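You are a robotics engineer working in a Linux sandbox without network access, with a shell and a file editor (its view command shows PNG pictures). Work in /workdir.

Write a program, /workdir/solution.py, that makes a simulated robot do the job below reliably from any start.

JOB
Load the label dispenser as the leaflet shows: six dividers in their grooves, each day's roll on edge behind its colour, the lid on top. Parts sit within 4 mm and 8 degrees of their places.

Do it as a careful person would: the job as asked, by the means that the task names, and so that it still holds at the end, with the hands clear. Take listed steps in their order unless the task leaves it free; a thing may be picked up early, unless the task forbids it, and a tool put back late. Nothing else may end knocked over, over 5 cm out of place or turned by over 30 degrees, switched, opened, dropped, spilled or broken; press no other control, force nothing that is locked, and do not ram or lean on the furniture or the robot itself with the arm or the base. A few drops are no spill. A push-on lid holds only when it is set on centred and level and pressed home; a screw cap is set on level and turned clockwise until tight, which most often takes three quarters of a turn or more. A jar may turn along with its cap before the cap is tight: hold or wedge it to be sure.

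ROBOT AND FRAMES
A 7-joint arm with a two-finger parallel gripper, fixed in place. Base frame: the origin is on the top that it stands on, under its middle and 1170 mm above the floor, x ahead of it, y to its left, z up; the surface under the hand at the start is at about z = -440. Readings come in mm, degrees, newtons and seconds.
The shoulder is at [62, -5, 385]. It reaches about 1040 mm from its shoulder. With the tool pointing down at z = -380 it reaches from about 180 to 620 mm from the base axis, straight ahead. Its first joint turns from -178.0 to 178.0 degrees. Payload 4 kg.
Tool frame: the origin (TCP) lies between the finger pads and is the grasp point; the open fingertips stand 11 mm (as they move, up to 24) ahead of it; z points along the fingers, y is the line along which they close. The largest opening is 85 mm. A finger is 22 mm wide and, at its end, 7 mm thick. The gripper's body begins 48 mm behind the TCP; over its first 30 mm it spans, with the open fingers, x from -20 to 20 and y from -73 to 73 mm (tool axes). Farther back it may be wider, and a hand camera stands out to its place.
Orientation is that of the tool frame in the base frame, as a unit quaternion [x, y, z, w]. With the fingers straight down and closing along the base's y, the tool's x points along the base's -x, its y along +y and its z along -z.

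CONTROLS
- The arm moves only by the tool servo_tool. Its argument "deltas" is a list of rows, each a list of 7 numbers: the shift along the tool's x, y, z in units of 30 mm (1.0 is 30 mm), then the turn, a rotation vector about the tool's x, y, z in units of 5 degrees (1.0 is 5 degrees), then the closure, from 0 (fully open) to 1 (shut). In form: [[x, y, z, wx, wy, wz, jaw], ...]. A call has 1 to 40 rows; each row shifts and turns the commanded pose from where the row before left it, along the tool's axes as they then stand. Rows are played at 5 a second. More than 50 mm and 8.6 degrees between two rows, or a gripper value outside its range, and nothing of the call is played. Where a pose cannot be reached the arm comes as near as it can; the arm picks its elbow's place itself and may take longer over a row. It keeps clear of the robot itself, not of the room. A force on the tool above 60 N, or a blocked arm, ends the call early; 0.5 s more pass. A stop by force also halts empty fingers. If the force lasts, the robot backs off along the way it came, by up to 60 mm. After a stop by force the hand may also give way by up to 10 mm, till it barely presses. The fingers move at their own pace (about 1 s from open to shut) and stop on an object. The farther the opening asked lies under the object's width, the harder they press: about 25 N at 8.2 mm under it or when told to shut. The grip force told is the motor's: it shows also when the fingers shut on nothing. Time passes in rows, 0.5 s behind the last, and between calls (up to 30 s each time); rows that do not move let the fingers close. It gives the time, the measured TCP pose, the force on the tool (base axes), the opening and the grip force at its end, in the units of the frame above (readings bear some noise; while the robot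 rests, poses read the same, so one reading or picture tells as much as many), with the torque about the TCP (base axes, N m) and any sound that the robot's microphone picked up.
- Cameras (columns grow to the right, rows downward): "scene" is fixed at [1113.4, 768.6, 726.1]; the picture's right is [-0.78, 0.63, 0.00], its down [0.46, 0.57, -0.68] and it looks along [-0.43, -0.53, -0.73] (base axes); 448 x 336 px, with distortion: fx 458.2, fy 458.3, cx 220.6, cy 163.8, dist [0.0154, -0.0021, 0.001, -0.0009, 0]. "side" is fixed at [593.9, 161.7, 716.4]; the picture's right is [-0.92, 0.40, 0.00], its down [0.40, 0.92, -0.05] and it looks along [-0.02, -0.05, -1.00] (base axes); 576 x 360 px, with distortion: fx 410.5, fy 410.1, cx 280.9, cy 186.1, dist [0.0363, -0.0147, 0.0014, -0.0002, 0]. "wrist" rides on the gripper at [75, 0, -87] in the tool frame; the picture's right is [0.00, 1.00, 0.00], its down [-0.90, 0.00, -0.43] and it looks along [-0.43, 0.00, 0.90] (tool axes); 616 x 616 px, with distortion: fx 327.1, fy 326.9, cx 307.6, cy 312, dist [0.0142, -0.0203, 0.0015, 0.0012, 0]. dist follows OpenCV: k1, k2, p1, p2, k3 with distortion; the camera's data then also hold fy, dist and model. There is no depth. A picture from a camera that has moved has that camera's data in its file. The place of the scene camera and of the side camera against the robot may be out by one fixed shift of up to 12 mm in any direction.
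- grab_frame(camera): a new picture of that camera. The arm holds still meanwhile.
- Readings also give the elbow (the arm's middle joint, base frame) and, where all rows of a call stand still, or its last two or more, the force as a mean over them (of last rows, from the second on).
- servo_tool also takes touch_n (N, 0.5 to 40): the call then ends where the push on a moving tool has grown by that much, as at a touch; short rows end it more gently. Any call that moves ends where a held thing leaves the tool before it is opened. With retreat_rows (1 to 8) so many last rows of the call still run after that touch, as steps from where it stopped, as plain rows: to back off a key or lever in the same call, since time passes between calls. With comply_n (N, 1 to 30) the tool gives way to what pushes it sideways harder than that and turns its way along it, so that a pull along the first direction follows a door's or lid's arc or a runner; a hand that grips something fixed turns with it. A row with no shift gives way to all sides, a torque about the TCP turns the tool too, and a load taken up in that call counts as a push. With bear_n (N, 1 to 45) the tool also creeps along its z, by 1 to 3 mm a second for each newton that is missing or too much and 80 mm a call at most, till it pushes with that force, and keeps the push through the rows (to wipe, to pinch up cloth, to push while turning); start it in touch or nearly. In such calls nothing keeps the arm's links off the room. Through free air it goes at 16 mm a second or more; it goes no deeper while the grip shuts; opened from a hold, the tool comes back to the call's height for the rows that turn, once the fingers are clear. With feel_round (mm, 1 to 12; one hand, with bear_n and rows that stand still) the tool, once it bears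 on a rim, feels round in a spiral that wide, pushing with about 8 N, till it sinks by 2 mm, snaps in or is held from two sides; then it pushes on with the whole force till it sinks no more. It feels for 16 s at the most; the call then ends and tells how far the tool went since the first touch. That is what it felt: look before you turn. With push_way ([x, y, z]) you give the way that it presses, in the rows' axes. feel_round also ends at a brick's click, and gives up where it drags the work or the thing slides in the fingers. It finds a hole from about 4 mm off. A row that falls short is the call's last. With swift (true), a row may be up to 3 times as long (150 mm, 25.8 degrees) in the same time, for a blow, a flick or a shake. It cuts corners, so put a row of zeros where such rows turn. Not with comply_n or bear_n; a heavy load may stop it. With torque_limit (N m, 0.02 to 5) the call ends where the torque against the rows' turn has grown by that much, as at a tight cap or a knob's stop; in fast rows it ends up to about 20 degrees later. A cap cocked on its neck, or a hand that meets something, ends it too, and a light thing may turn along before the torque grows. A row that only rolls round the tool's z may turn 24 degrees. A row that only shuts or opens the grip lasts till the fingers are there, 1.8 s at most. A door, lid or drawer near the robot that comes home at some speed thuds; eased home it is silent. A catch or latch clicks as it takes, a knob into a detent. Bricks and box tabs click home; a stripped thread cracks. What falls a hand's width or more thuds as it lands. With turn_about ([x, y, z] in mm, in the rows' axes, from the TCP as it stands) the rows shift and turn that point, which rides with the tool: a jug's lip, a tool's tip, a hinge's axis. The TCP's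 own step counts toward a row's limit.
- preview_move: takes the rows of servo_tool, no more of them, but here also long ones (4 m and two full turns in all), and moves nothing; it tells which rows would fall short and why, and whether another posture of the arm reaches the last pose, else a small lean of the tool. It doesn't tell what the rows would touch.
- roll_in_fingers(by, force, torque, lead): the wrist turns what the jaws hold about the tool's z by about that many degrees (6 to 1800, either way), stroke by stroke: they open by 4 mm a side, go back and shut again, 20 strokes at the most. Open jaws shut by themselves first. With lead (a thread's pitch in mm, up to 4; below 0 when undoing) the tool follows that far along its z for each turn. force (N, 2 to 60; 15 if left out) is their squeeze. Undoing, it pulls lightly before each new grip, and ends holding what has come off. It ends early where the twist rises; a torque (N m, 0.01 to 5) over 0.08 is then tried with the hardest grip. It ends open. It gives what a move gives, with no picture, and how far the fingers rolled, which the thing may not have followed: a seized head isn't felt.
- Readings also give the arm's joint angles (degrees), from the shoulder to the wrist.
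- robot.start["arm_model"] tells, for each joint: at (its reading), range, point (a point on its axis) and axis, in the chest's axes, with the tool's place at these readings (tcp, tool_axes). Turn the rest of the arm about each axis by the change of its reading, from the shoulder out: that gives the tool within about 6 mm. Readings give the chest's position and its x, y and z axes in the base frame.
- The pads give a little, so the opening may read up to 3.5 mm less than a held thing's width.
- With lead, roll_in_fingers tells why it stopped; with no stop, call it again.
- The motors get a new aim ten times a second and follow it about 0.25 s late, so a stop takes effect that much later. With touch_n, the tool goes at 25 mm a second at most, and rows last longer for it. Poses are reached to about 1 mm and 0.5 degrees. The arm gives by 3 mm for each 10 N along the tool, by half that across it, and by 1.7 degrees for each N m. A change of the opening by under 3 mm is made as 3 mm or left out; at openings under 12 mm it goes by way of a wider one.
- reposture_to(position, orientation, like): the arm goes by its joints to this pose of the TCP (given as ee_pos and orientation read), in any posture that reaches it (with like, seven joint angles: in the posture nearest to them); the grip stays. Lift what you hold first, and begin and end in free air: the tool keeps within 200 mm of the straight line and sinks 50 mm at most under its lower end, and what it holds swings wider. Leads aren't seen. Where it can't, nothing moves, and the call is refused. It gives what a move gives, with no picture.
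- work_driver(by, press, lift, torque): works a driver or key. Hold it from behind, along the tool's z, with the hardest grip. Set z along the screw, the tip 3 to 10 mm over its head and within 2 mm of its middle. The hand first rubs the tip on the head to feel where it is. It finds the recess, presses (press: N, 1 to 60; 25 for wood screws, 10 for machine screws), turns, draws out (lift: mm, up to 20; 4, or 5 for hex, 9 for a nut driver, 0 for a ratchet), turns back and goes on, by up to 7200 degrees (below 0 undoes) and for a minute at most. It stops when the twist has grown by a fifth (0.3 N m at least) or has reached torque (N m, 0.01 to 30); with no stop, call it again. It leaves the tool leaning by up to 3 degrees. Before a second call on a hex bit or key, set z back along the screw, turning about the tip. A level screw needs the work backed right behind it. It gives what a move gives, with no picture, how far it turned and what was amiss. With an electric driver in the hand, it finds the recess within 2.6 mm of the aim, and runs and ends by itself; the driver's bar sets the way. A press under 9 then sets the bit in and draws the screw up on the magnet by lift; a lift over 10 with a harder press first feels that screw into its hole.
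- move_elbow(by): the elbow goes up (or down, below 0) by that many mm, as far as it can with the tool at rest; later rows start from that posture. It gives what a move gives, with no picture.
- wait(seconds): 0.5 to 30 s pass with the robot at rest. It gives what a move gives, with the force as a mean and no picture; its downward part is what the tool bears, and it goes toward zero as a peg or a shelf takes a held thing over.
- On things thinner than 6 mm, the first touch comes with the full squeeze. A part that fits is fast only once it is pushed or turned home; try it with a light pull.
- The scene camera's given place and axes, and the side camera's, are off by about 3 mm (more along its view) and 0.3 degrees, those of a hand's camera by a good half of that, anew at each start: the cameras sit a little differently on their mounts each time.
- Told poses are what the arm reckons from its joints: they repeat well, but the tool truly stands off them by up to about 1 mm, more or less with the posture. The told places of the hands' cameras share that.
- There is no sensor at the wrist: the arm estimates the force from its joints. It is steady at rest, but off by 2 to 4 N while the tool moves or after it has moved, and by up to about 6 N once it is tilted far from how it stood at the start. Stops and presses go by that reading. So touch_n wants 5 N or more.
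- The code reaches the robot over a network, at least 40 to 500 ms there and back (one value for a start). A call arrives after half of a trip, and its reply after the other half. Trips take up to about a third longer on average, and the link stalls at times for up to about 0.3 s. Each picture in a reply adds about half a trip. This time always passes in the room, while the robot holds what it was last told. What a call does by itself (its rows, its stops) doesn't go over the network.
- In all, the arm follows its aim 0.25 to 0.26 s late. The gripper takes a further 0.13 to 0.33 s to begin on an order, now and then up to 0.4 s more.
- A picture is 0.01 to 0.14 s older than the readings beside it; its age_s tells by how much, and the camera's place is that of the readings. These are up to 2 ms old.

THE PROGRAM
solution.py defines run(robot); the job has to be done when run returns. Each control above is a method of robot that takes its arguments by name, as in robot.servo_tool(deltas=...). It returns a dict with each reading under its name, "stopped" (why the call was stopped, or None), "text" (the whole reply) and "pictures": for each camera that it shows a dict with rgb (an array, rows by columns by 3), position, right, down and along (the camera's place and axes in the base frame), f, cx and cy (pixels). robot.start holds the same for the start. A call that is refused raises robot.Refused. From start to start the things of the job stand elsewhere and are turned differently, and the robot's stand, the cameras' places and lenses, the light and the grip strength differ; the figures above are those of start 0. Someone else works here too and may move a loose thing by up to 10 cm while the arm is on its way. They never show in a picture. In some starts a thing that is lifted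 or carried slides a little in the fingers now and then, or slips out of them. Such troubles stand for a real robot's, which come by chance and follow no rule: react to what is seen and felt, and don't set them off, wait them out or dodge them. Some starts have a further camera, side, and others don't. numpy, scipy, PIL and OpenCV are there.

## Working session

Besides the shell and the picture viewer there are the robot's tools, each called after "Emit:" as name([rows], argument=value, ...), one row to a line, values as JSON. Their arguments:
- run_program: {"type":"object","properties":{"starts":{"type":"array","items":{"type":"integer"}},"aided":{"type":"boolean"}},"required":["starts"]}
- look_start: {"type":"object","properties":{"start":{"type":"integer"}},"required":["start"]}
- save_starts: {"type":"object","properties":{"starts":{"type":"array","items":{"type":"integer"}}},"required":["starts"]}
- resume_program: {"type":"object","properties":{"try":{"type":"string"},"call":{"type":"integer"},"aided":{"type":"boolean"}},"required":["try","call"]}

Start 0 reads:
time_s: 0.0
ee_pos: [427.2, 212.6, 120.6]
orientation: [-0.001, 1.0, 0.0, 0.001]
wrist_force: [0.0, 0.0, 0.0]
moment: [0.0, 0.0, 0.0]
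gripper_width: 85.1
finger_force: 0.1
joint angles: [20.8, 41.4, -13.2, 110.5, 17.7, 29.9, 133.9]
elbow: [321.1, 93.1, 700.9]
chest position: [0.1, -0.1, 384.7]
chest axes: [[1.0, -0.0002, 0.0], [0.0002, 1.0, 0.0], [0.0, 0.0, 1.0]]
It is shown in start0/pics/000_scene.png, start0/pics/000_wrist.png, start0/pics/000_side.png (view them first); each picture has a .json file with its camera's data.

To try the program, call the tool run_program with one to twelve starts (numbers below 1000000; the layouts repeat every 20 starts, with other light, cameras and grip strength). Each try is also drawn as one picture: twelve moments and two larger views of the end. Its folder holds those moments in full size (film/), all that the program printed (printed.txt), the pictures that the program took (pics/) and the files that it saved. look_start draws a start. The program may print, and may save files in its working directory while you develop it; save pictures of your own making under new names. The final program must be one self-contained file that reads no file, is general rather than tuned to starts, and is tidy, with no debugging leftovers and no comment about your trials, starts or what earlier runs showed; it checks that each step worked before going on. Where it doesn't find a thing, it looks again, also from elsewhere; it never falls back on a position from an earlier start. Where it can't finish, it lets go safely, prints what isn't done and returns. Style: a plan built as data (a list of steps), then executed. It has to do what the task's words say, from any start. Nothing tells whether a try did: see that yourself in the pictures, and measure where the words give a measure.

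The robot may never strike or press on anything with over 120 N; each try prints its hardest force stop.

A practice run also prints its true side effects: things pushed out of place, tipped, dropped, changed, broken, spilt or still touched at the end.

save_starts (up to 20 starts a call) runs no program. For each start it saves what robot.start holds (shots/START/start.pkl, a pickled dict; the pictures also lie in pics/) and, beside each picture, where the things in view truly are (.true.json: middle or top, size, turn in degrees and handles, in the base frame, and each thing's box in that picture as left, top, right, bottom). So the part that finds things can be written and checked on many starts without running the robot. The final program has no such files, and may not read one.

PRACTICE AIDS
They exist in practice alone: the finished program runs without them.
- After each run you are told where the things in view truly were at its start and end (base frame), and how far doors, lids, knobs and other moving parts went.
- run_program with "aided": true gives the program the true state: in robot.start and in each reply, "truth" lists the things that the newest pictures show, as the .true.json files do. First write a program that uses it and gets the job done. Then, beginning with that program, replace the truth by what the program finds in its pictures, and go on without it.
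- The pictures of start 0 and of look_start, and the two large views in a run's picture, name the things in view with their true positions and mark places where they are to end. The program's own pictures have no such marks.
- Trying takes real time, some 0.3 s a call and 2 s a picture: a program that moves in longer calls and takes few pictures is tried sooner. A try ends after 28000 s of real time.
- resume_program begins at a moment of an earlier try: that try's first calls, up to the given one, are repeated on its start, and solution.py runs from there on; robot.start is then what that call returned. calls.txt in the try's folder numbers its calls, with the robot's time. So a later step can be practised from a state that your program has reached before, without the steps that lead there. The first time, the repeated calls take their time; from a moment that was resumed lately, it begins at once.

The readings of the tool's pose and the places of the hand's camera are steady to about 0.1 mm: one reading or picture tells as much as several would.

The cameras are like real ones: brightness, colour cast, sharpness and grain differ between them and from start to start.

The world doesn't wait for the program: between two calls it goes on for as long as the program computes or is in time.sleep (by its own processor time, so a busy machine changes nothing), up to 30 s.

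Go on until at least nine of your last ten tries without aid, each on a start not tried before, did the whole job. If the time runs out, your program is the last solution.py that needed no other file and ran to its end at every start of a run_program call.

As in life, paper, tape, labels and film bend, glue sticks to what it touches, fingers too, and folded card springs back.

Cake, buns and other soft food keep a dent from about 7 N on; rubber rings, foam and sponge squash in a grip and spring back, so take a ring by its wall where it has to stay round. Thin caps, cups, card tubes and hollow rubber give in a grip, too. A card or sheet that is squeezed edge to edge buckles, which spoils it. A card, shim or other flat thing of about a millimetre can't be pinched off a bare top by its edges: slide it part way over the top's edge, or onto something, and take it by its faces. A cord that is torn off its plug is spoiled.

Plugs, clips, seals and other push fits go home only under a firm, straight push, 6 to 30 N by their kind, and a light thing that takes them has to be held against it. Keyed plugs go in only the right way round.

```bash
cd /workdir; ls -laR . | head -50; cat start0/pics/*.json; nproc; free -g; python3 -V; pip list 2>/dev/null
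```

```text
.:
total 16
drwxr-xr-x  4 agent agent 4096 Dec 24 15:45 .
drwxr-xr-x 22 root  root  4096 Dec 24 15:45 ..
drwxr-xr-x  2 agent agent 4096 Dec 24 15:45 pics
drwxr-xr-x  3 agent agent 4096 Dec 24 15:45 start0

./pics:
total 8
drwxr-xr-x 2 agent agent 4096 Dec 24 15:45 .
drwxr-xr-x 4 agent agent 4096 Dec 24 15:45 ..

./start0:
total 12
drwxr-xr-x 3 agent agent 4096 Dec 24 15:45 .
drwxr-xr-x 4 agent agent 4096 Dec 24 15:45 ..
drwxr-xr-x 2 agent agent 4096 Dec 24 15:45 pics

./start0/pics:
total 1224
drwxr-xr-x 2 agent agent   4096 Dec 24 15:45 .
drwxr-xr-x 3 agent agent   4096 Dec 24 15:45 ..
-rw-r--r-- 1 agent agent    272 Jan  1  1970 000_scene.json
-rw-r--r-- 1 agent agent 303524 Jan  1  1970 000_scene.png
-rw-r--r-- 1 agent agent    274 Jan  1  1970 000_side.json
-rw-r--r-- 1 agent agent 360153 Jan  1  1970 000_side.png
-rw-r--r-- 1 agent agent    270 Jan  1  1970 000_wrist.json
-rw-r--r-- 1 agent agent 564113 Jan  1  1970 000_wrist.png
{"position": [1113.4, 768.6, 726.1], "right": [-0.7755, 0.6313, 0.0], "down": [0.4622, 0.5678, -0.6812], "along": [-0.43, -0.5283, -0.7321], "f": 458.2, "cx": 220.6, "cy": 163.8, "fy": 458.3, "dist": [0.0154, -0.0021, 0.001, -0.0009, 0], "model": "radial", "age_s": 0.016}{"position": [593.9, 161.7, 716.4], "right": [-0.9164, 0.4003, 0.0], "down": [0.3997, 0.9151, -0.0538], "along": [-0.0215, -0.0493, -0.9986], "f": 410.5, "cx": 280.9, "cy": 186.1, "fy": 410.1, "dist": [0.0363, -0.0147, 0.0014, -0.0002, 0], "model": "radial", "age_s": 0.016}{"position": [351.9, 211.8, 207.4], "right": [-0.0016, 1.0, 0.0004], "down": [0.9023, 0.0013, 0.4311], "along": [0.4311, 0.0011, -0.9023], "f": 327.1, "cx": 307.6, "cy": 312.0, "fy": 326.9, "dist": [0.0142, -0.0203, 0.0015, 0.0012, 0], "model": "radial", "age_s": 0.037}2
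               total        used        free      shared  buff/cache   available
Mem:               3           0           3           0           0           3
Swap:              0           0           0
Python 3.13.15
```

View /workdir/start0/pics/000_scene.png

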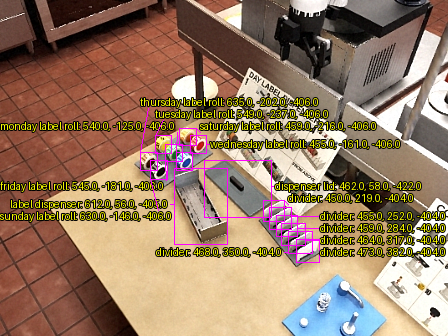

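View /workdir/start0/pics/000_wrist.png

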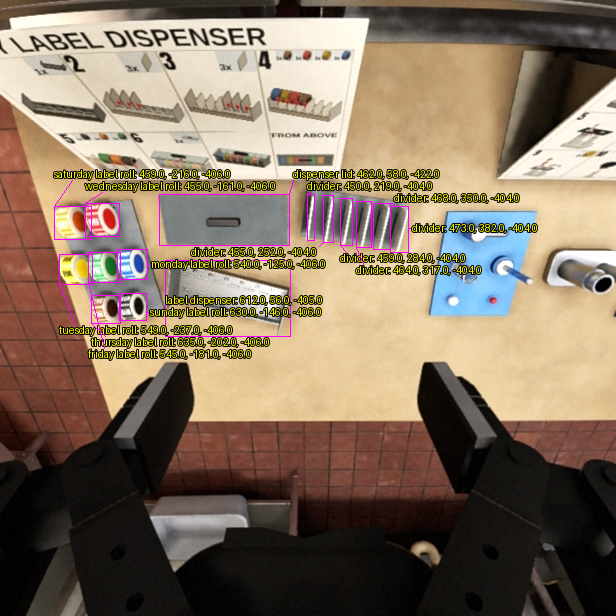

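View /workdir/start0/pics/000_side.png

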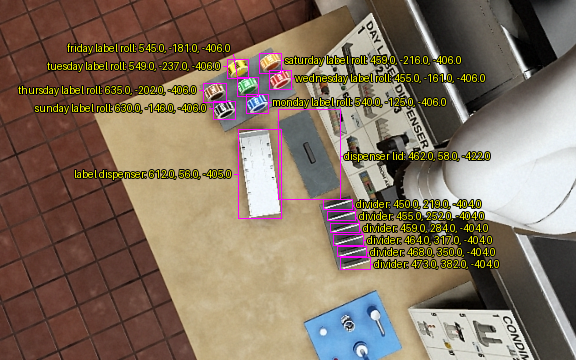

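Emit:
save_starts(starts=[0,1,2,3,4,5,6,7,8,9,10,11,12,13,14,15,16,17,18,19])

```text
shots/0: start.pkl, pics/000_scene.true.json, pics/000_wrist.true.json, pics/000_side.true.json
shots/1: start.pkl, pics/000_scene.true.json, pics/000_wrist.true.json, pics/000_side.true.json
shots/2: start.pkl, pics/000_scene.true.json, pics/000_wrist.true.json, pics/000_side.true.json
shots/3: start.pkl, pics/000_scene.true.json, pics/000_wrist.true.json, pics/000_side.true.json
shots/4: start.pkl, pics/000_scene.true.json, pics/000_wrist.true.json, pics/000_side.true.json
shots/5: start.pkl, pics/000_scene.true.json, pics/000_wrist.true.json, pics/000_side.true.json
shots/6: start.pkl, pics/000_scene.true.json, pics/000_wrist.true.json, pics/000_side.true.json
shots/7: start.pkl, pics/000_scene.true.json, pics/000_wrist.true.json, pics/000_side.true.json
shots/8: start.pkl, pics/000_scene.true.json, pics/000_wrist.true.json, pics/000_side.true.json
shots/9: start.pkl, pics/000_scene.true.json, pics/000_wrist.true.json, pics/000_side.true.json
shots/10: start.pkl, pics/000_scene.true.json, pics/000_wrist.true.json, pics/000_side.true.json
shots/11: start.pkl, pics/000_scene.true.json, pics/000_wrist.true.json, pics/000_side.true.json
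shots/12: start.pkl, pics/000_scene.true.json, pics/000_wrist.true.json, pics/000_side.true.json
shots/13: start.pkl, pics/000_scene.true.json, pics/000_wrist.true.json, pics/000_side.true.json
shots/14: start.pkl, pics/000_scene.true.json, pics/000_wrist.true.json, pics/000_side.true.json
shots/15: start.pkl, pics/000_scene.true.json, pics/000_wrist.true.json, pics/000_side.true.json
shots/16: start.pkl, pics/000_scene.true.json, pics/000_wrist.true.json, pics/000_side.true.json
shots/17: start.pkl, pics/000_scene.true.json, pics/000_wrist.true.json, pics/000_side.true.json
shots/18: start.pkl, pics/000_scene.true.json, pics/000_wrist.true.json, pics/000_side.true.json
shots/19: start.pkl, pics/000_scene.true.json, pics/000_wrist.true.json, pics/000_side.true.json
```

```bash
cd /workdir; ls -R shots | head -40; cat shots/0/pics/*wrist*.true.json; python3 -c "
import numpy, scipy, cv2, PIL; print(numpy.__version__, scipy.__version__, cv2.__version__, PIL.__version__)"
```

```text
shots:
0
1
10
11
12
13
14
15
16
17
18
19
2
3
4
5
6
7
8
9

shots/0:
pics
start.pkl

shots/0/pics:
000_scene.json
000_scene.png
000_scene.true.json
000_side.json
000_side.png
000_side.true.json
000_wrist.json
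000_wrist.png
000_wrist.true.json

shots/1:
pics
start.pkl
{"time_s": 0.0, "things": [{"name": "label dispenser", "centre": [612.0, 56.0, -405.0], "size": [229.0, 84.0, 70.0], "yaw": 75.0, "tilt": 0, "foot_top_z": [-440.0, -370.0], "box": [165, 260, 290, 336]}, {"name": "divider", "centre": [450.0, 219.0, -404.0], "size": [3.0, 75.0, 60.0], "yaw": 82.0, "tilt": 0, "foot_top_z": [-434.0, -374.0], "box": [307, 194, 314, 240]}, {"name": "divider", "centre": [455.0, 252.0, -404.0], "size": [3.0, 75.0, 60.0], "yaw": 82.0, "tilt": 0, "foot_top_z": [-434.0, -374.0], "box": [323, 195, 333, 242]}, {"name": "divider", "centre": [459.0, 284.0, -404.0], "size": [3.0, 75.0, 60.0], "yaw": 82.0, "tilt": 0, "foot_top_z": [-434.0, -374.0], "box": [340, 198, 352, 245]}, {"name": "divider", "centre": [464.0, 317.0, -404.0], "size": [3.0, 75.0, 60.0], "yaw": 82.0, "tilt": 0, "foot_top_z": [-434.0, -374.0], "box": [356, 201, 371, 247]}, {"name": "divider", "centre": [468.0, 350.0, -404.0], "size": [3.0, 75.0, 60.0], "yaw": 82.0, "tilt": 0, "foot_top_z": [-434.0, -374.0], "box": [373, 203, 390, 249]}, {"name": "divider", "centre": [473.0, 382.0, -404.0], "size": [3.0, 75.0, 60.0], "yaw": 82.0, "tilt": 0, "foot_top_z": [-434.0, -374.0], "box": [390, 206, 408, 252]}, {"name": "monday label roll", "centre": [540.0, -125.0, -406.0], "size": [55.0, 55.0, 25.0], "yaw": 5.0, "tilt": 90, "foot_top_z": [-434.0, -379.0], "box": [117, 249, 147, 279]}, {"name": "tuesday label roll", "centre": [549.0, -237.0, -406.0], "size": [55.0, 55.0, 25.0], "yaw": 5.0, "tilt": 90, "foot_top_z": [-434.0, -379.0], "box": [59, 254, 92, 284]}, {"name": "wednesday label roll", "centre": [455.0, -161.0, -406.0], "size": [55.0, 55.0, 25.0], "yaw": 5.0, "tilt": 90, "foot_top_z": [-434.0, -379.0], "box": [85, 203, 119, 236]},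 {"name": "thursday label roll", "centre": [635.0, -202.0, -406.0], "size": [55.0, 55.0, 25.0], "yaw": 5.0, "tilt": 90, "foot_top_z": [-434.0, -379.0], "box": [91, 295, 120, 323]}, {"name": "friday label roll", "centre": [545.0, -181.0, -406.0], "size": [55.0, 55.0, 25.0], "yaw": 5.0, "tilt": 90, "foot_top_z": [-434.0, -379.0], "box": [88, 252, 120, 282]}, {"name": "saturday label roll", "centre": [459.0, -216.0, -406.0], "size": [55.0, 55.0, 25.0], "yaw": 5.0, "tilt": 90, "foot_top_z": [-434.0, -379.0], "box": [54, 206, 91, 239]}, {"name": "sunday label roll", "centre": [630.0, -146.0, -406.0], "size": [55.0, 55.0, 25.0], "yaw": 5.0, "tilt": 90, "foot_top_z": [-434.0, -379.0], "box": [119, 293, 146, 320]}, {"name": "dispenser lid", "centre": [462.0, 58.0, -422.0], "size": [237.0, 92.0, 36.0], "yaw": 89.0, "tilt": 0, "foot_top_z": [-440.0, -404.0], "box": [159, 194, 289, 245]}]}2.3.5 1.16.1 4.12.0 12.3.0
```

```bash
cd /workdir; cat > tools.py <<'E'
import pickle, json, numpy as np, cv2
from PIL import Image
def montage(ims, cols, out, scale=1.0):
    ims=[cv2.resize(i,None,fx=scale,fy=scale,interpolation=cv2.INTER_AREA if scale<1 else cv2.INTER_CUBIC) for i in ims]
    h=max(i.shape[0] for i in ims); w=max(i.shape[1] for i in ims)
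    rows=(len(ims)+cols-1)//cols
    M=np.zeros((rows*h,cols*w,3),np.uint8)
    for k,i in enumerate(ims):
        M[k//cols*h:k//cols*h+i.shape[0], k%cols*w:k%cols*w+i.shape[1]]=i
    Image.fromarray(M).save(out)
def start(s): return pickle.load(open(f'shots/{s}/start.pkl','rb'))
def truth(s):
    d={}
    for c in ['scene','side','wrist']:
        try: t=json.load(open(f'shots/{s}/pics/000_{c}.true.json'))['things']
        except Exception: continue
        for x in t: d[(x['name'],tuple(x['centre']))]=x
    return list(d.values())
E
mkdir -p v; python3 -c "
from tools import *
s=start(0)
for k,v in s.items():
    if k!='pictures': print(k,v)
print({k:(v if k!='rgb' else v.shape) for k,v in s['pictures']['wrist'].items()})
for i in range(20):
    s=start(i); t=truth(i)
    print(i,s['ee_pos'],s['orientation'],{k:(v['rgb'].shape[:2],v['f']) for k,v in s['pictures'].items()})
    for x in t:
        if x['name'] in('label dispenser','dispenser lid'): print('    ',x['name'],x['centre'],x['size'],x['yaw'])
    d=[x for x in t if x['name']=='divider']; print('    div',len(d),d[0]['centre'],d[-1]['centre'],d[0]['size'],d[0]['yaw'])
    d=[x for x in t if 'roll' in x['name']]; print('    roll',len(d),np.mean([x['centre'] for x in d],0).round(),d[0]['size'],set((x['yaw'],x['tilt']) for x in d))
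montage([start(i)['pictures']['wrist']['rgb'][:420] for i in range(0,9)],3,'v/a.png')
montage([start(i)['pictures']['wrist']['rgb'][:420] for i in range(9,20)],3,'v/b.png')
"
```

```text
stopped None
text time_s: 0.0
ee_pos: [427.2, 212.6, 120.6]
orientation: [-0.001, 1.0, 0.0, 0.001]
wrist_force: [0.0, 0.0, 0.0]
moment: [0.0, 0.0, 0.0]
gripper_width: 85.1
finger_force: 0.1
joint angles: [20.8, 41.4, -13.2, 110.5, 17.7, 29.9, 133.9]
elbow: [321.1, 93.1, 700.9]
chest position: [0.1, -0.1, 384.7]
chest axes: [[1.0, -0.0002, 0.0], [0.0002, 1.0, 0.0], [0.0, 0.0, 1.0]]
time_s 0.0
ee_pos [427.2, 212.6, 120.6]
orientation [-0.001, 1.0, 0.0, 0.001]
wrist_force [0.0, 0.0, 0.0]
moment [0.0, 0.0, 0.0]
gripper_width 85.1
finger_force 0.1
joint angles [20.8, 41.4, -13.2, 110.5, 17.7, 29.9, 133.9]
elbow [321.1, 93.1, 700.9]
chest position [0.1, -0.1, 384.7]
chest axes [[1.0, -0.0002, 0.0], [0.0002, 1.0, 0.0], [0.0, 0.0, 1.0]]
arm_model {'at': [20.82, 41.43, -13.18, 110.5, 17.67, 29.91, 133.88], 'range': [[-175.0, 175.0], [-126.0, 126.0], [-175.0, 175.0], [2.0, 145.0], [-175.0, 175.0], [-117.0, 117.0], [-175.0, 175.0]], 'point': [[60.0, 0.0, -128.3], [61.9, -5.0, 0.0], [194.3, 38.5, 157.8], [321.2, 93.4, 316.5], [390.2, 173.9, 136.9], [426.8, 212.2, 45.2], [427.0, 212.4, -122.2]], 'axis': [[0.0, 0.0, 1.0], [-0.3555, 0.9347, 0.0], [-0.6184, -0.2352, -0.7498], [-0.5059, 0.8493, 0.1508], [-0.3467, -0.3603, 0.866], [-0.7218, 0.6921, -0.001], [-0.0018, -0.0004, 1.0]], 'slides': [False, False, False, False, False, False, False], 'tcp': [427.2, 212.5, -264.3], 'tool_axes': [[-1.0, -0.0015, -0.0018], [-0.0015, 1.0, 0.0004], [0.0018, 0.0004, -1.0]]}
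{'position': array([351.9, 211.8, 207.4]), 'right': array([-1.6e-03,  1.0e+00,  4.0e-04]), 'down': array([0.9023, 0.0013, 0.4311]), 'along': array([ 0.4311,  0.0011, -0.9023]), 'f': 327.1, 'cx': 307.6, 'cy': 312.0, 'fy': 326.9, 'dist': array([ 0.0142, -0.0203,  0.0015,  0.0012,  0.    ]), 'model': 'radial', 'age_s': 0.037, 'rgb': (616, 616, 3)}
0 [427.2, 212.6, 120.6] [-0.001, 1.0, 0.0, 0.001] {'scene': ((336, 448), 458.2), 'wrist': ((616, 616), 327.1), 'side': ((360, 576), 410.5)}
     label dispenser [612.0, 56.0, -405.0] [229.0, 84.0, 70.0] 75.0
     dispenser lid [462.0, 58.0, -422.0] [237.0, 92.0, 36.0] 89.0
    div 6 [450.0, 219.0, -404.0] [473.0, 382.0, -404.0] [3.0, 75.0, 60.0] 82.0
    roll 7 [ 545. -181. -406.] [55.0, 55.0, 25.0] {(5.0, 90)}
1 [469.6, -274.0, 354.0] [0.001, 1.0, -0.001, 0.001] {'scene': ((336, 448), 404.3), 'wrist': ((616, 616), 327.1), 'side': ((360, 576), 493.4)}
     label dispenser [327.0, -36.0, 35.0] [229.0, 84.0, 70.0] -141.0
     dispenser lid [396.0, -144.0, 18.0] [237.0, 92.0, 36.0] -135.0
    div 6 [186.0, -219.0, 36.0] [25.0, -254.0, 36.0] [3.0, 75.0, 60.0] -168.0
    roll 7 [532.  91.  34.] [55.0, 55.0, 25.0] {(137.0, 90)}
2 [542.2, -33.6, 119.7] [0.0, 1.0, 0.0, 0.0] {'scene': ((336, 448), 383.4), 'wrist': ((616, 616), 327.1), 'side': ((360, 576), 488.9)}
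     label dispenser [623.0, 63.0, -405.0] [229.0, 84.0, 70.0] 92.0
     dispenser lid [478.0, 78.0, -422.0] [237.0, 92.0, 36.0] 94.0
    div 6 [588.0, 259.0, -404.0] [492.0, 393.0, -404.0] [3.0, 75.0, 60.0] 126.0
    roll 7 [ 526. -163. -406.] [55.0, 55.0, 25.0] {(2.0, 90)}
3 [519.4, 242.9, 119.9] [0.001, 1.0, 0.0, -0.001] {'scene': ((336, 448), 313.2), 'wrist': ((616, 616), 327.1), 'side': ((360, 576), 493.4)}
     label dispenser [599.0, 49.0, -405.0] [229.0, 84.0, 70.0] 109.0
     dispenser lid [461.0, 60.0, -422.0] [237.0, 92.0, 36.0] 90.0
    div 6 [533.0, 225.0, -404.0] [462.0, 374.0, -404.0] [3.0, 75.0, 60.0] 115.0
    roll 7 [ 558. -190. -406.] [55.0, 55.0, 25.0] {(-1.0, 90)}
4 [401.3, 393.2, 120.0] [0.0, 1.0, 0.0, 0.0] {'scene': ((336, 448), 439.5), 'wrist': ((616, 616), 327.1), 'side': ((360, 576), 362.1)}
     label dispenser [629.0, 52.0, -405.0] [229.0, 84.0, 70.0] 96.0
     dispenser lid [496.0, 90.0, -422.0] [237.0, 92.0, 36.0] 90.0
    div 6 [524.0, 240.0, -404.0] [525.0, 405.0, -404.0] [3.0, 75.0, 60.0] 90.0
    roll 7 [ 532. -179. -406.] [55.0, 55.0, 25.0] {(-7.0, 90)}
5 [447.7, -135.6, 120.1] [0.0, 1.0, 0.0, 0.001] {'scene': ((336, 448), 279.4), 'wrist': ((616, 616), 327.1), 'side': ((360, 576), 493.4)}
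     label dispenser [597.0, 56.0, -405.0] [229.0, 84.0, 70.0] 94.0
     dispenser lid [477.0, 52.0, -422.0] [237.0, 92.0, 36.0] 91.0
    div 6 [517.0, 240.0, -404.0] [561.0, 399.0, -404.0] [3.0, 75.0, 60.0] 74.0
    roll 7 [ 544. -180. -406.] [55.0, 55.0, 25.0] {(-3.0, 90)}
6 [408.6, -139.6, 120.4] [0.005, 1.0, 0.001, 0.0] {'scene': ((336, 448), 413.1), 'wrist': ((616, 616), 327.1), 'side': ((360, 576), 493.4)}
     label dispenser [609.0, 65.0, -405.0] [229.0, 84.0, 70.0] 92.0
     dispenser lid [468.0, 84.0, -422.0] [237.0, 92.0, 36.0] 91.0
    div 6 [499.0, 262.0, -404.0] [543.0, 421.0, -404.0] [3.0, 75.0, 60.0] 75.0
    roll 7 [ 563. -160. -406.] [55.0, 55.0, 25.0] {(2.0, 90)}
7 [376.3, -284.0, 275.5] [0.0, 1.0, 0.0, 0.0] {'scene': ((336, 448), 458.2), 'wrist': ((616, 616), 327.1), 'side': ((360, 576), 389.5)}
     label dispenser [260.0, -195.0, 35.0] [229.0, 84.0, 70.0] -87.0
     dispenser lid [389.0, -210.0, 18.0] [237.0, 92.0, 36.0] -90.0
    div 6 [252.0, -393.0, 36.0] [203.0, -551.0, 36.0] [3.0, 75.0, 60.0] -107.0
    roll 7 [300.  47.  34.] [55.0, 55.0, 25.0] {(177.0, 90)}
8 [428.4, -46.0, 120.1] [0.0, 1.0, 0.0, 0.0] {'scene': ((336, 448), 330.7), 'wrist': ((616, 616), 327.1), 'side': ((360, 576), 455.2)}
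     label dispenser [625.0, 67.0, -405.0] [229.0, 84.0, 70.0] 100.0
     dispenser lid [474.0, 67.0, -422.0] [237.0, 92.0, 36.0] 85.0
    div 6 [533.0, 243.0, -404.0] [560.0, 406.0, -404.0] [3.0, 75.0, 60.0] 81.0
    roll 7 [ 563. -182. -406.] [55.0, 55.0, 25.0] {(9.0, 90)}
9 [444.1, 325.7, 120.3] [0.0, 1.0, 0.0, 0.0] {'scene': ((336, 448), 304.4), 'wrist': ((616, 616), 327.1), 'side': ((360, 576), 493.4)}
     label dispenser [593.0, 62.0, -405.0] [229.0, 84.0, 70.0] 79.0
     dispenser lid [461.0, 60.0, -422.0] [237.0, 92.0, 36.0] 90.0
    div 6 [552.0, 252.0, -404.0] [479.0, 400.0, -404.0] [3.0, 75.0, 60.0] 116.0
    roll 7 [ 545. -183. -406.] [55.0, 55.0, 25.0] {(3.0, 90)}
10 [317.1, -322.3, 280.3] [-0.001, 1.0, 0.0, 0.0] {'scene': ((336, 448), 336.7), 'wrist': ((616, 616), 327.1), 'side': ((360, 576), 493.4)}
     label dispenser [227.0, -226.0, 35.0] [229.0, 84.0, 70.0] -87.0
     dispenser lid [357.0, -314.0, 18.0] [237.0, 92.0, 36.0] -81.0
    div 6 [168.0, -399.0, 36.0] [207.0, -559.0, 36.0] [3.0, 75.0, 60.0] -76.0
    roll 7 [320.   2.  34.] [55.0, 55.0, 25.0] {(180.0, 90)}
11 [250.9, -348.2, 255.3] [0.0, 1.0, 0.0, 0.0] {'scene': ((336, 448), 458.2), 'wrist': ((616, 616), 327.1), 'side': ((360, 576), 493.4)}
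     label dispenser [253.0, -215.0, 35.0] [229.0, 84.0, 70.0] -96.0
     dispenser lid [395.0, -289.0, 18.0] [237.0, 92.0, 36.0] -88.0
    div 6 [154.0, -363.0, 36.0] [163.0, -528.0, 36.0] [3.0, 75.0, 60.0] -87.0
    roll 7 [308.  27.  34.] [55.0, 55.0, 25.0] {(179.0, 90)}
12 [542.3, 39.5, 341.0] [0.0, 1.0, 0.0, 0.001] {'scene': ((336, 448), 334.1), 'wrist': ((616, 616), 327.1), 'side': ((360, 576), 490.3)}
     label dispenser [259.0, -193.0, 35.0] [229.0, 84.0, 70.0] -89.0
     dispenser lid [372.0, -270.0, 18.0] [237.0, 92.0, 36.0] -90.0
    div 6 [188.0, -388.0, 36.0] [188.0, -553.0, 36.0] [3.0, 75.0, 60.0] -90.0
    roll 7 [267.  49.  34.] [55.0, 55.0, 25.0] {(178.0, 90)}
13 [472.0, -341.8, 120.1] [0.0, 1.0, 0.0, 0.0] {'scene': ((336, 448), 316.7), 'wrist': ((616, 616), 327.1), 'side': ((360, 576), 382.1)}
     label dispenser [619.0, 55.0, -405.0] [229.0, 84.0, 70.0] 91.0
     dispenser lid [466.0, 69.0, -422.0] [237.0, 92.0, 36.0] 88.0
    div 6 [539.0, 219.0, -404.0] [546.0, 384.0, -404.0] [3.0, 75.0, 60.0] 88.0
    roll 7 [ 587. -157. -406.] [55.0, 55.0, 25.0] {(0.0, 90)}
14 [559.9, -272.9, 119.4] [-0.003, 1.0, 0.0, 0.001] {'scene': ((336, 448), 419.2), 'wrist': ((616, 616), 327.1), 'side': ((360, 576), 444.8)}
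     label dispenser [585.0, 74.0, -405.0] [229.0, 84.0, 70.0] 94.0
     dispenser lid [466.0, 63.0, -422.0] [237.0, 92.0, 36.0] 87.0
    div 6 [483.0, 258.0, -404.0] [539.0, 413.0, -404.0] [3.0, 75.0, 60.0] 70.0
    roll 7 [ 557. -172. -406.] [55.0, 55.0, 25.0] {(3.0, 90)}
15 [577.7, 164.8, 119.7] [0.0, 1.0, 0.001, 0.0] {'scene': ((336, 448), 325.7), 'wrist': ((616, 616), 327.1), 'side': ((360, 576), 493.4)}
     label dispenser [589.0, 45.0, -405.0] [229.0, 84.0, 70.0] 98.0
     dispenser lid [459.0, 46.0, -422.0] [237.0, 92.0, 36.0] 87.0
    div 6 [491.0, 244.0, -404.0] [481.0, 409.0, -404.0] [3.0, 75.0, 60.0] 94.0
    roll 7 [ 586. -175. -406.] [55.0, 55.0, 25.0] {(-3.0, 90)}
16 [367.1, 251.3, 119.9] [0.0, 1.0, 0.0, 0.0] {'scene': ((336, 448), 313.0), 'wrist': ((616, 616), 327.1), 'side': ((360, 576), 493.4)}
     label dispenser [604.0, 62.0, -405.0] [229.0, 84.0, 70.0] 84.0
     dispenser lid [463.0, 84.0, -422.0] [237.0, 92.0, 36.0] 86.0
    div 6 [566.0, 256.0, -404.0] [492.0, 404.0, -404.0] [3.0, 75.0, 60.0] 117.0
    roll 7 [ 520. -162. -406.] [55.0, 55.0, 25.0] {(1.0, 90)}
17 [313.0, 405.0, 120.1] [0.0, 1.0, 0.0, 0.0] {'scene': ((336, 448), 419.5), 'wrist': ((616, 616), 327.1), 'side': ((360, 576), 341.5)}
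     label dispenser [567.0, 43.0, -405.0] [229.0, 84.0, 70.0] 91.0
     dispenser lid [461.0, 60.0, -422.0] [237.0, 92.0, 36.0] 90.0
    div 6 [501.0, 252.0, -404.0] [512.0, 417.0, -404.0] [3.0, 75.0, 60.0] 86.0
    roll 7 [ 540. -185. -406.] [55.0, 55.0, 25.0] {(9.0, 90)}
18 [395.5, -267.4, 120.0] [0.0, 1.0, 0.0, 0.0] {'scene': ((336, 448), 376.7), 'wrist': ((616, 616), 327.1), 'side': ((360, 576), 480.2)}
     label dispenser [627.0, 69.0, -405.0] [229.0, 84.0, 70.0] 83.0
     dispenser lid [471.0, 62.0, -422.0] [237.0, 92.0, 36.0] 85.0
    div 6 [513.0, 240.0, -404.0] [466.0, 398.0, -404.0] [3.0, 75.0, 60.0] 107.0
    roll 7 [ 532. -155. -406.] [55.0, 55.0, 25.0] {(0.0, 90)}
19 [328.7, -464.4, 254.4] [-0.001, 1.0, 0.0, 0.0] {'scene': ((336, 448), 458.2), 'wrist': ((616, 616), 327.1), 'side': ((360, 576), 420.0)}
     label dispenser [245.0, -200.0, 35.0] [229.0, 84.0, 70.0] -78.0
     dispenser lid [377.0, -206.0, 18.0] [237.0, 92.0, 36.0] -91.0
    div 6 [222.0, -369.0, 36.0] [161.0, -522.0, 36.0] [3.0, 75.0, 60.0] -112.0
    roll 7 [291.  46.  34.] [55.0, 55.0, 25.0] {(-178.0, 90)}
```

View /workdir/v/a.png

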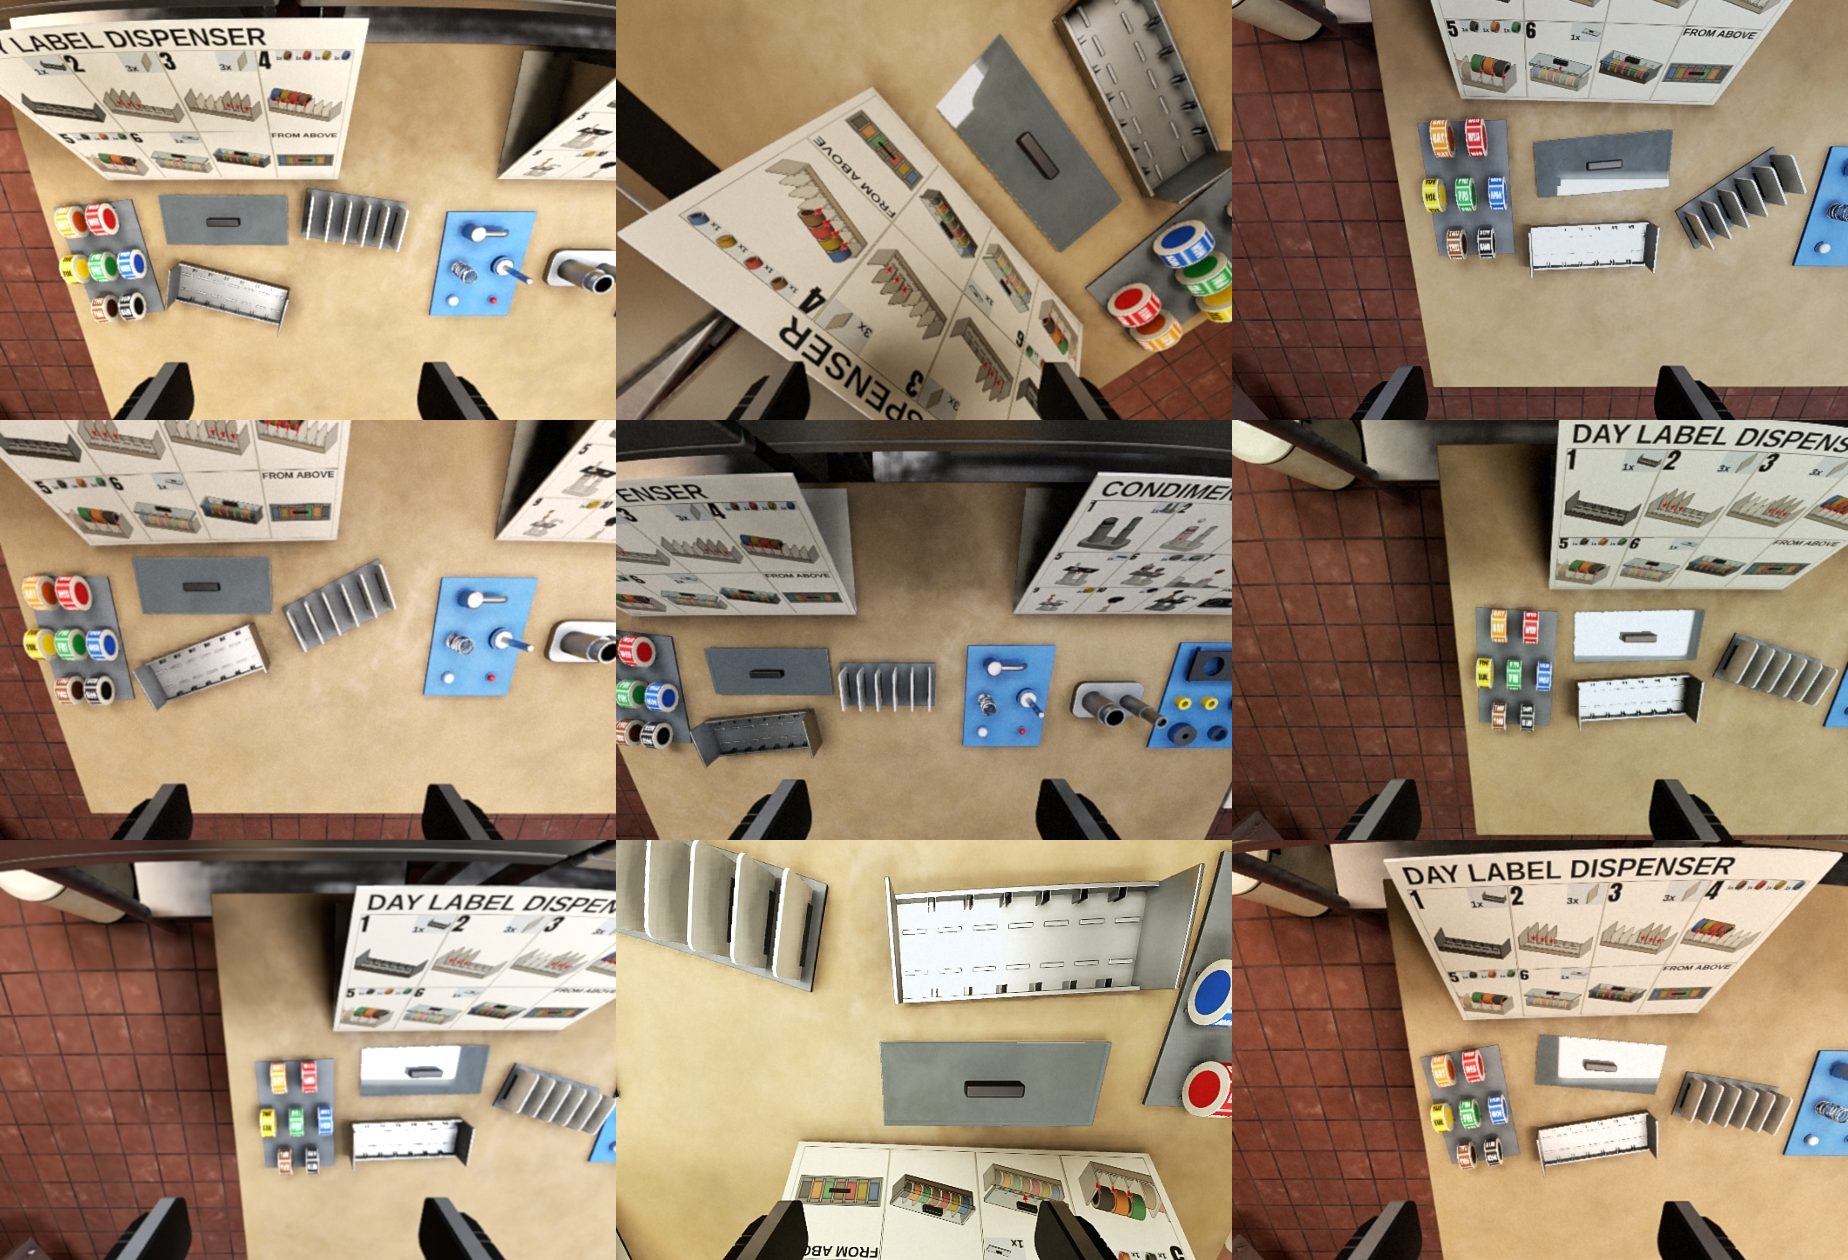

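View /workdir/v/b.png

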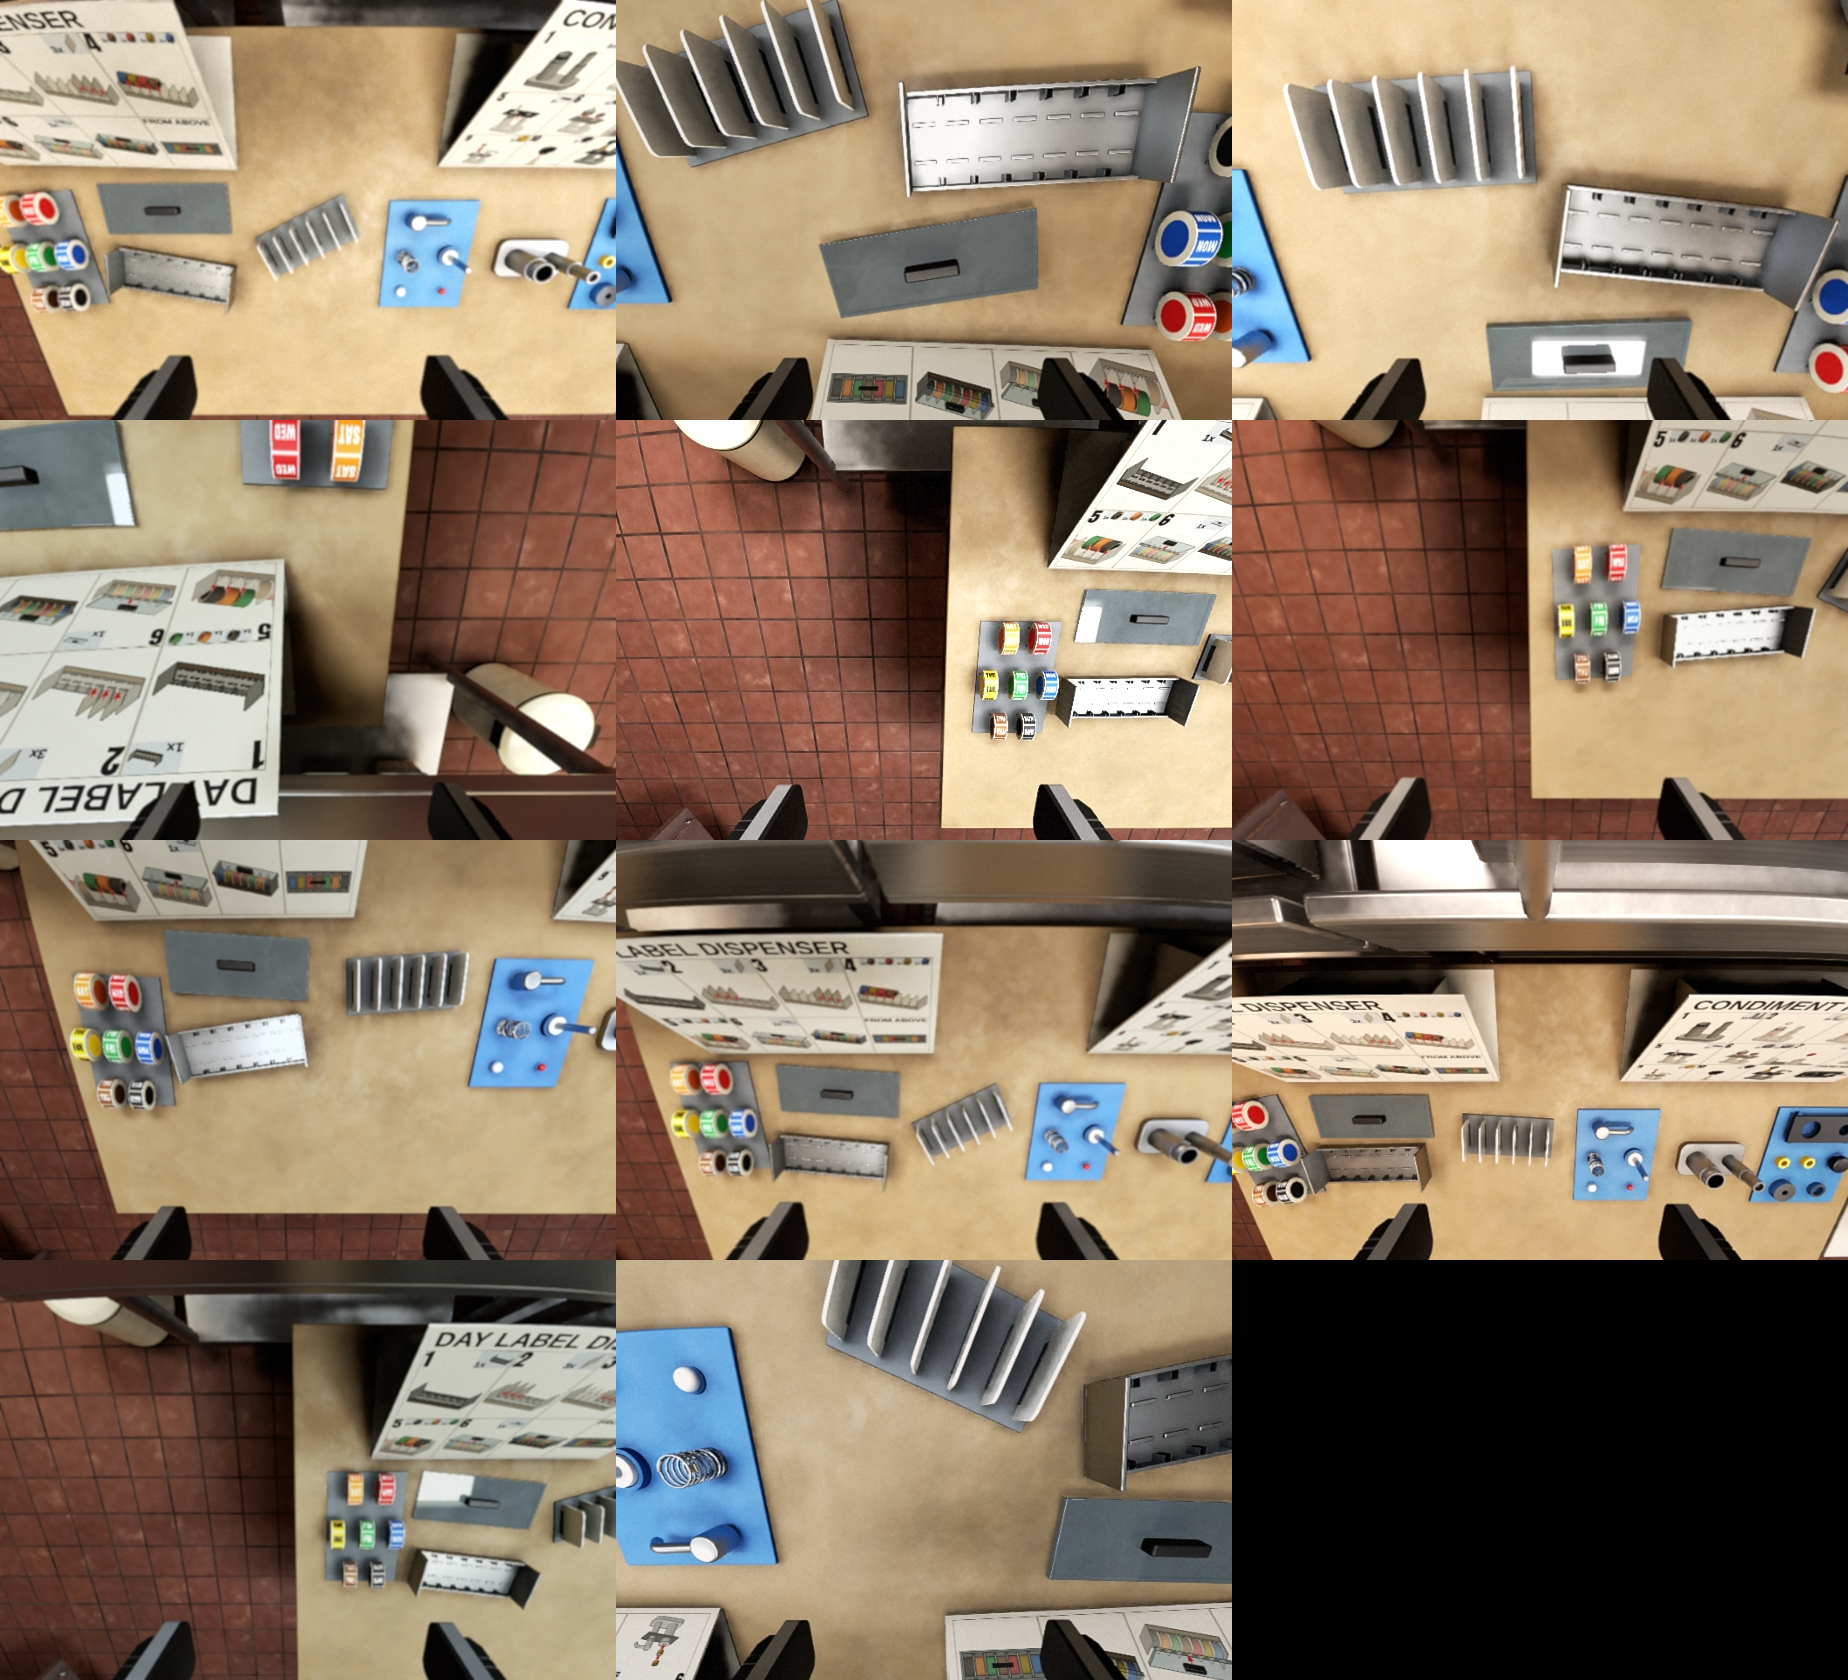

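```bash
cd /workdir; python3 -c "
from tools import *
montage([start(i)['pictures']['scene']['rgb'] for i in range(20)],4,'v/a.png')
montage([start(i)['pictures']['side']['rgb'] for i in range(20)],4,'v/b.png',0.8)
for i in range(20):
    s=start(i); print(i, s['pictures']['scene']['position'],s['pictures']['side']['position'],s['joint angles'], s['chest position'])
"
```

```text
0 [1113.4  768.6  726.1] [593.9 161.7 716.4] [20.8, 41.4, -13.2, 110.5, 17.7, 29.9, 133.9] [0.1, -0.1, 384.7]
1 [419.1 470.8 884.2] [ 412.3 -110.3 1411.3] [-18.9, 28.0, 23.9, 81.1, -11.4, 73.1, -136.4] [0.0, -0.2, 384.9]
2 [ 995.8 -503.7  357.4] [956.3 180.3 644.7] [21.1, 50.8, 41.1, 99.8, -44.2, 46.9, -138.7] [-0.1, 0.1, 384.8]
3 [ 840.2 -592.4  385.8] [862.7 241.5 674.4] [18.3, 49.5, -15.8, 90.3, 17.7, 42.8, 137.9] [-0.1, 0.1, 384.7]
4 [868.7 651.  523.7] [869.  -30.9 727.3] [45.4, 48.4, -5.8, 90.4, 6.5, 41.5, 125.8] [0.1, 0.2, 384.9]
5 [884.  520.2 525.4] [1109.4   69.8  944. ] [-5.3, 40.5, 20.3, 114.1, -26.9, 29.9, -135.3] [-0.0, 0.1, 385.0]
6 [ 985.5 -241.5  553.4] [986.4 262.1 994.9] [-10.0, 37.8, 16.8, 120.6, -25.1, 25.0, -134.2] [0.0, -0.0, 384.5]
7 [-326.7 -713.6 1150.1] [ 195.8 -436.7 1017.1] [-37.1, 23.8, 6.9, 102.2, -3.4, 54.1, -134.6] [-0.2, 0.1, 384.9]
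8 [1070.6  612.   351.6] [ 832.2 -168.2  640.6] [13.7, 39.5, 29.4, 121.8, -40.7, 28.6, -133.1] [-0.2, 0.1, 384.6]
9 [ 909.4 -541.5  386.6] [1007.6 -112.7  992.5] [35.2, 47.1, -8.1, 94.1, 9.3, 39.4, 132.1] [-0.2, 0.1, 384.8]
10 [-147.  -661.5  823.9] [ 634.7 -319.9 1286.2] [-49.0, 22.0, 3.5, 104.1, -1.6, 53.9, -126.7] [-0.1, 0.0, 384.8]
11 [-298.1 -733.9 1169.1] [ 341.2 -467.8 1359.9] [-58.4, 22.5, 4.0, 109.1, -2.1, 48.4, -116.5] [0.0, -0.0, 384.8]
12 [  34.2 -807.8  843.6] [ 442.5 -277.9 1066.2] [-26.1, 36.7, -53.8, 82.6, 29.9, 75.6, 150.5] [-0.0, -0.0, 384.8]
13 [984.3 739.9 299.1] [866.2 112.6 731.7] [-35.6, 49.4, 7.2, 87.5, -7.9, 43.6, -133.9] [-0.1, -0.1, 384.7]
14 [ 900.7 -469.   481.7] [948.5 139.9 664.4] [-15.2, 54.5, 25.2, 79.9, -26.4, 51.3, -131.9] [0.1, -0.0, 384.8]
15 [1051.4 -521.1  300.4] [ 760.5  174.8 1058.3] [-0.7, 55.6, -33.2, 84.5, 35.6, 50.7, 136.0] [-0.0, 0.1, 384.7]
16 [ 909.8 -372.3  508.4] [975.1 221.9 998. ] [33.6, 39.0, -7.7, 115.9, 11.3, 25.7, 130.2] [-0.1, -0.1, 384.9]
17 [905.6 575.8 558.6] [707.4  44.2 766.2] [53.1, 44.9, -7.4, 99.8, 8.8, 35.9, 114.5] [-0.0, -0.0, 384.9]
18 [1097.   638.   431.9] [908.3 -78.1 730.3] [-34.2, 40.7, 6.6, 110.0, -8.7, 29.7, -133.2] [-0.0, 0.1, 384.8]
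19 [  -71.7 -1179.3   888. ] [ 372.1   26.8 1009. ] [-58.2, 38.2, 3.3, 80.5, -2.3, 61.3, -118.0] [-0.0, -0.1, 384.8]
```

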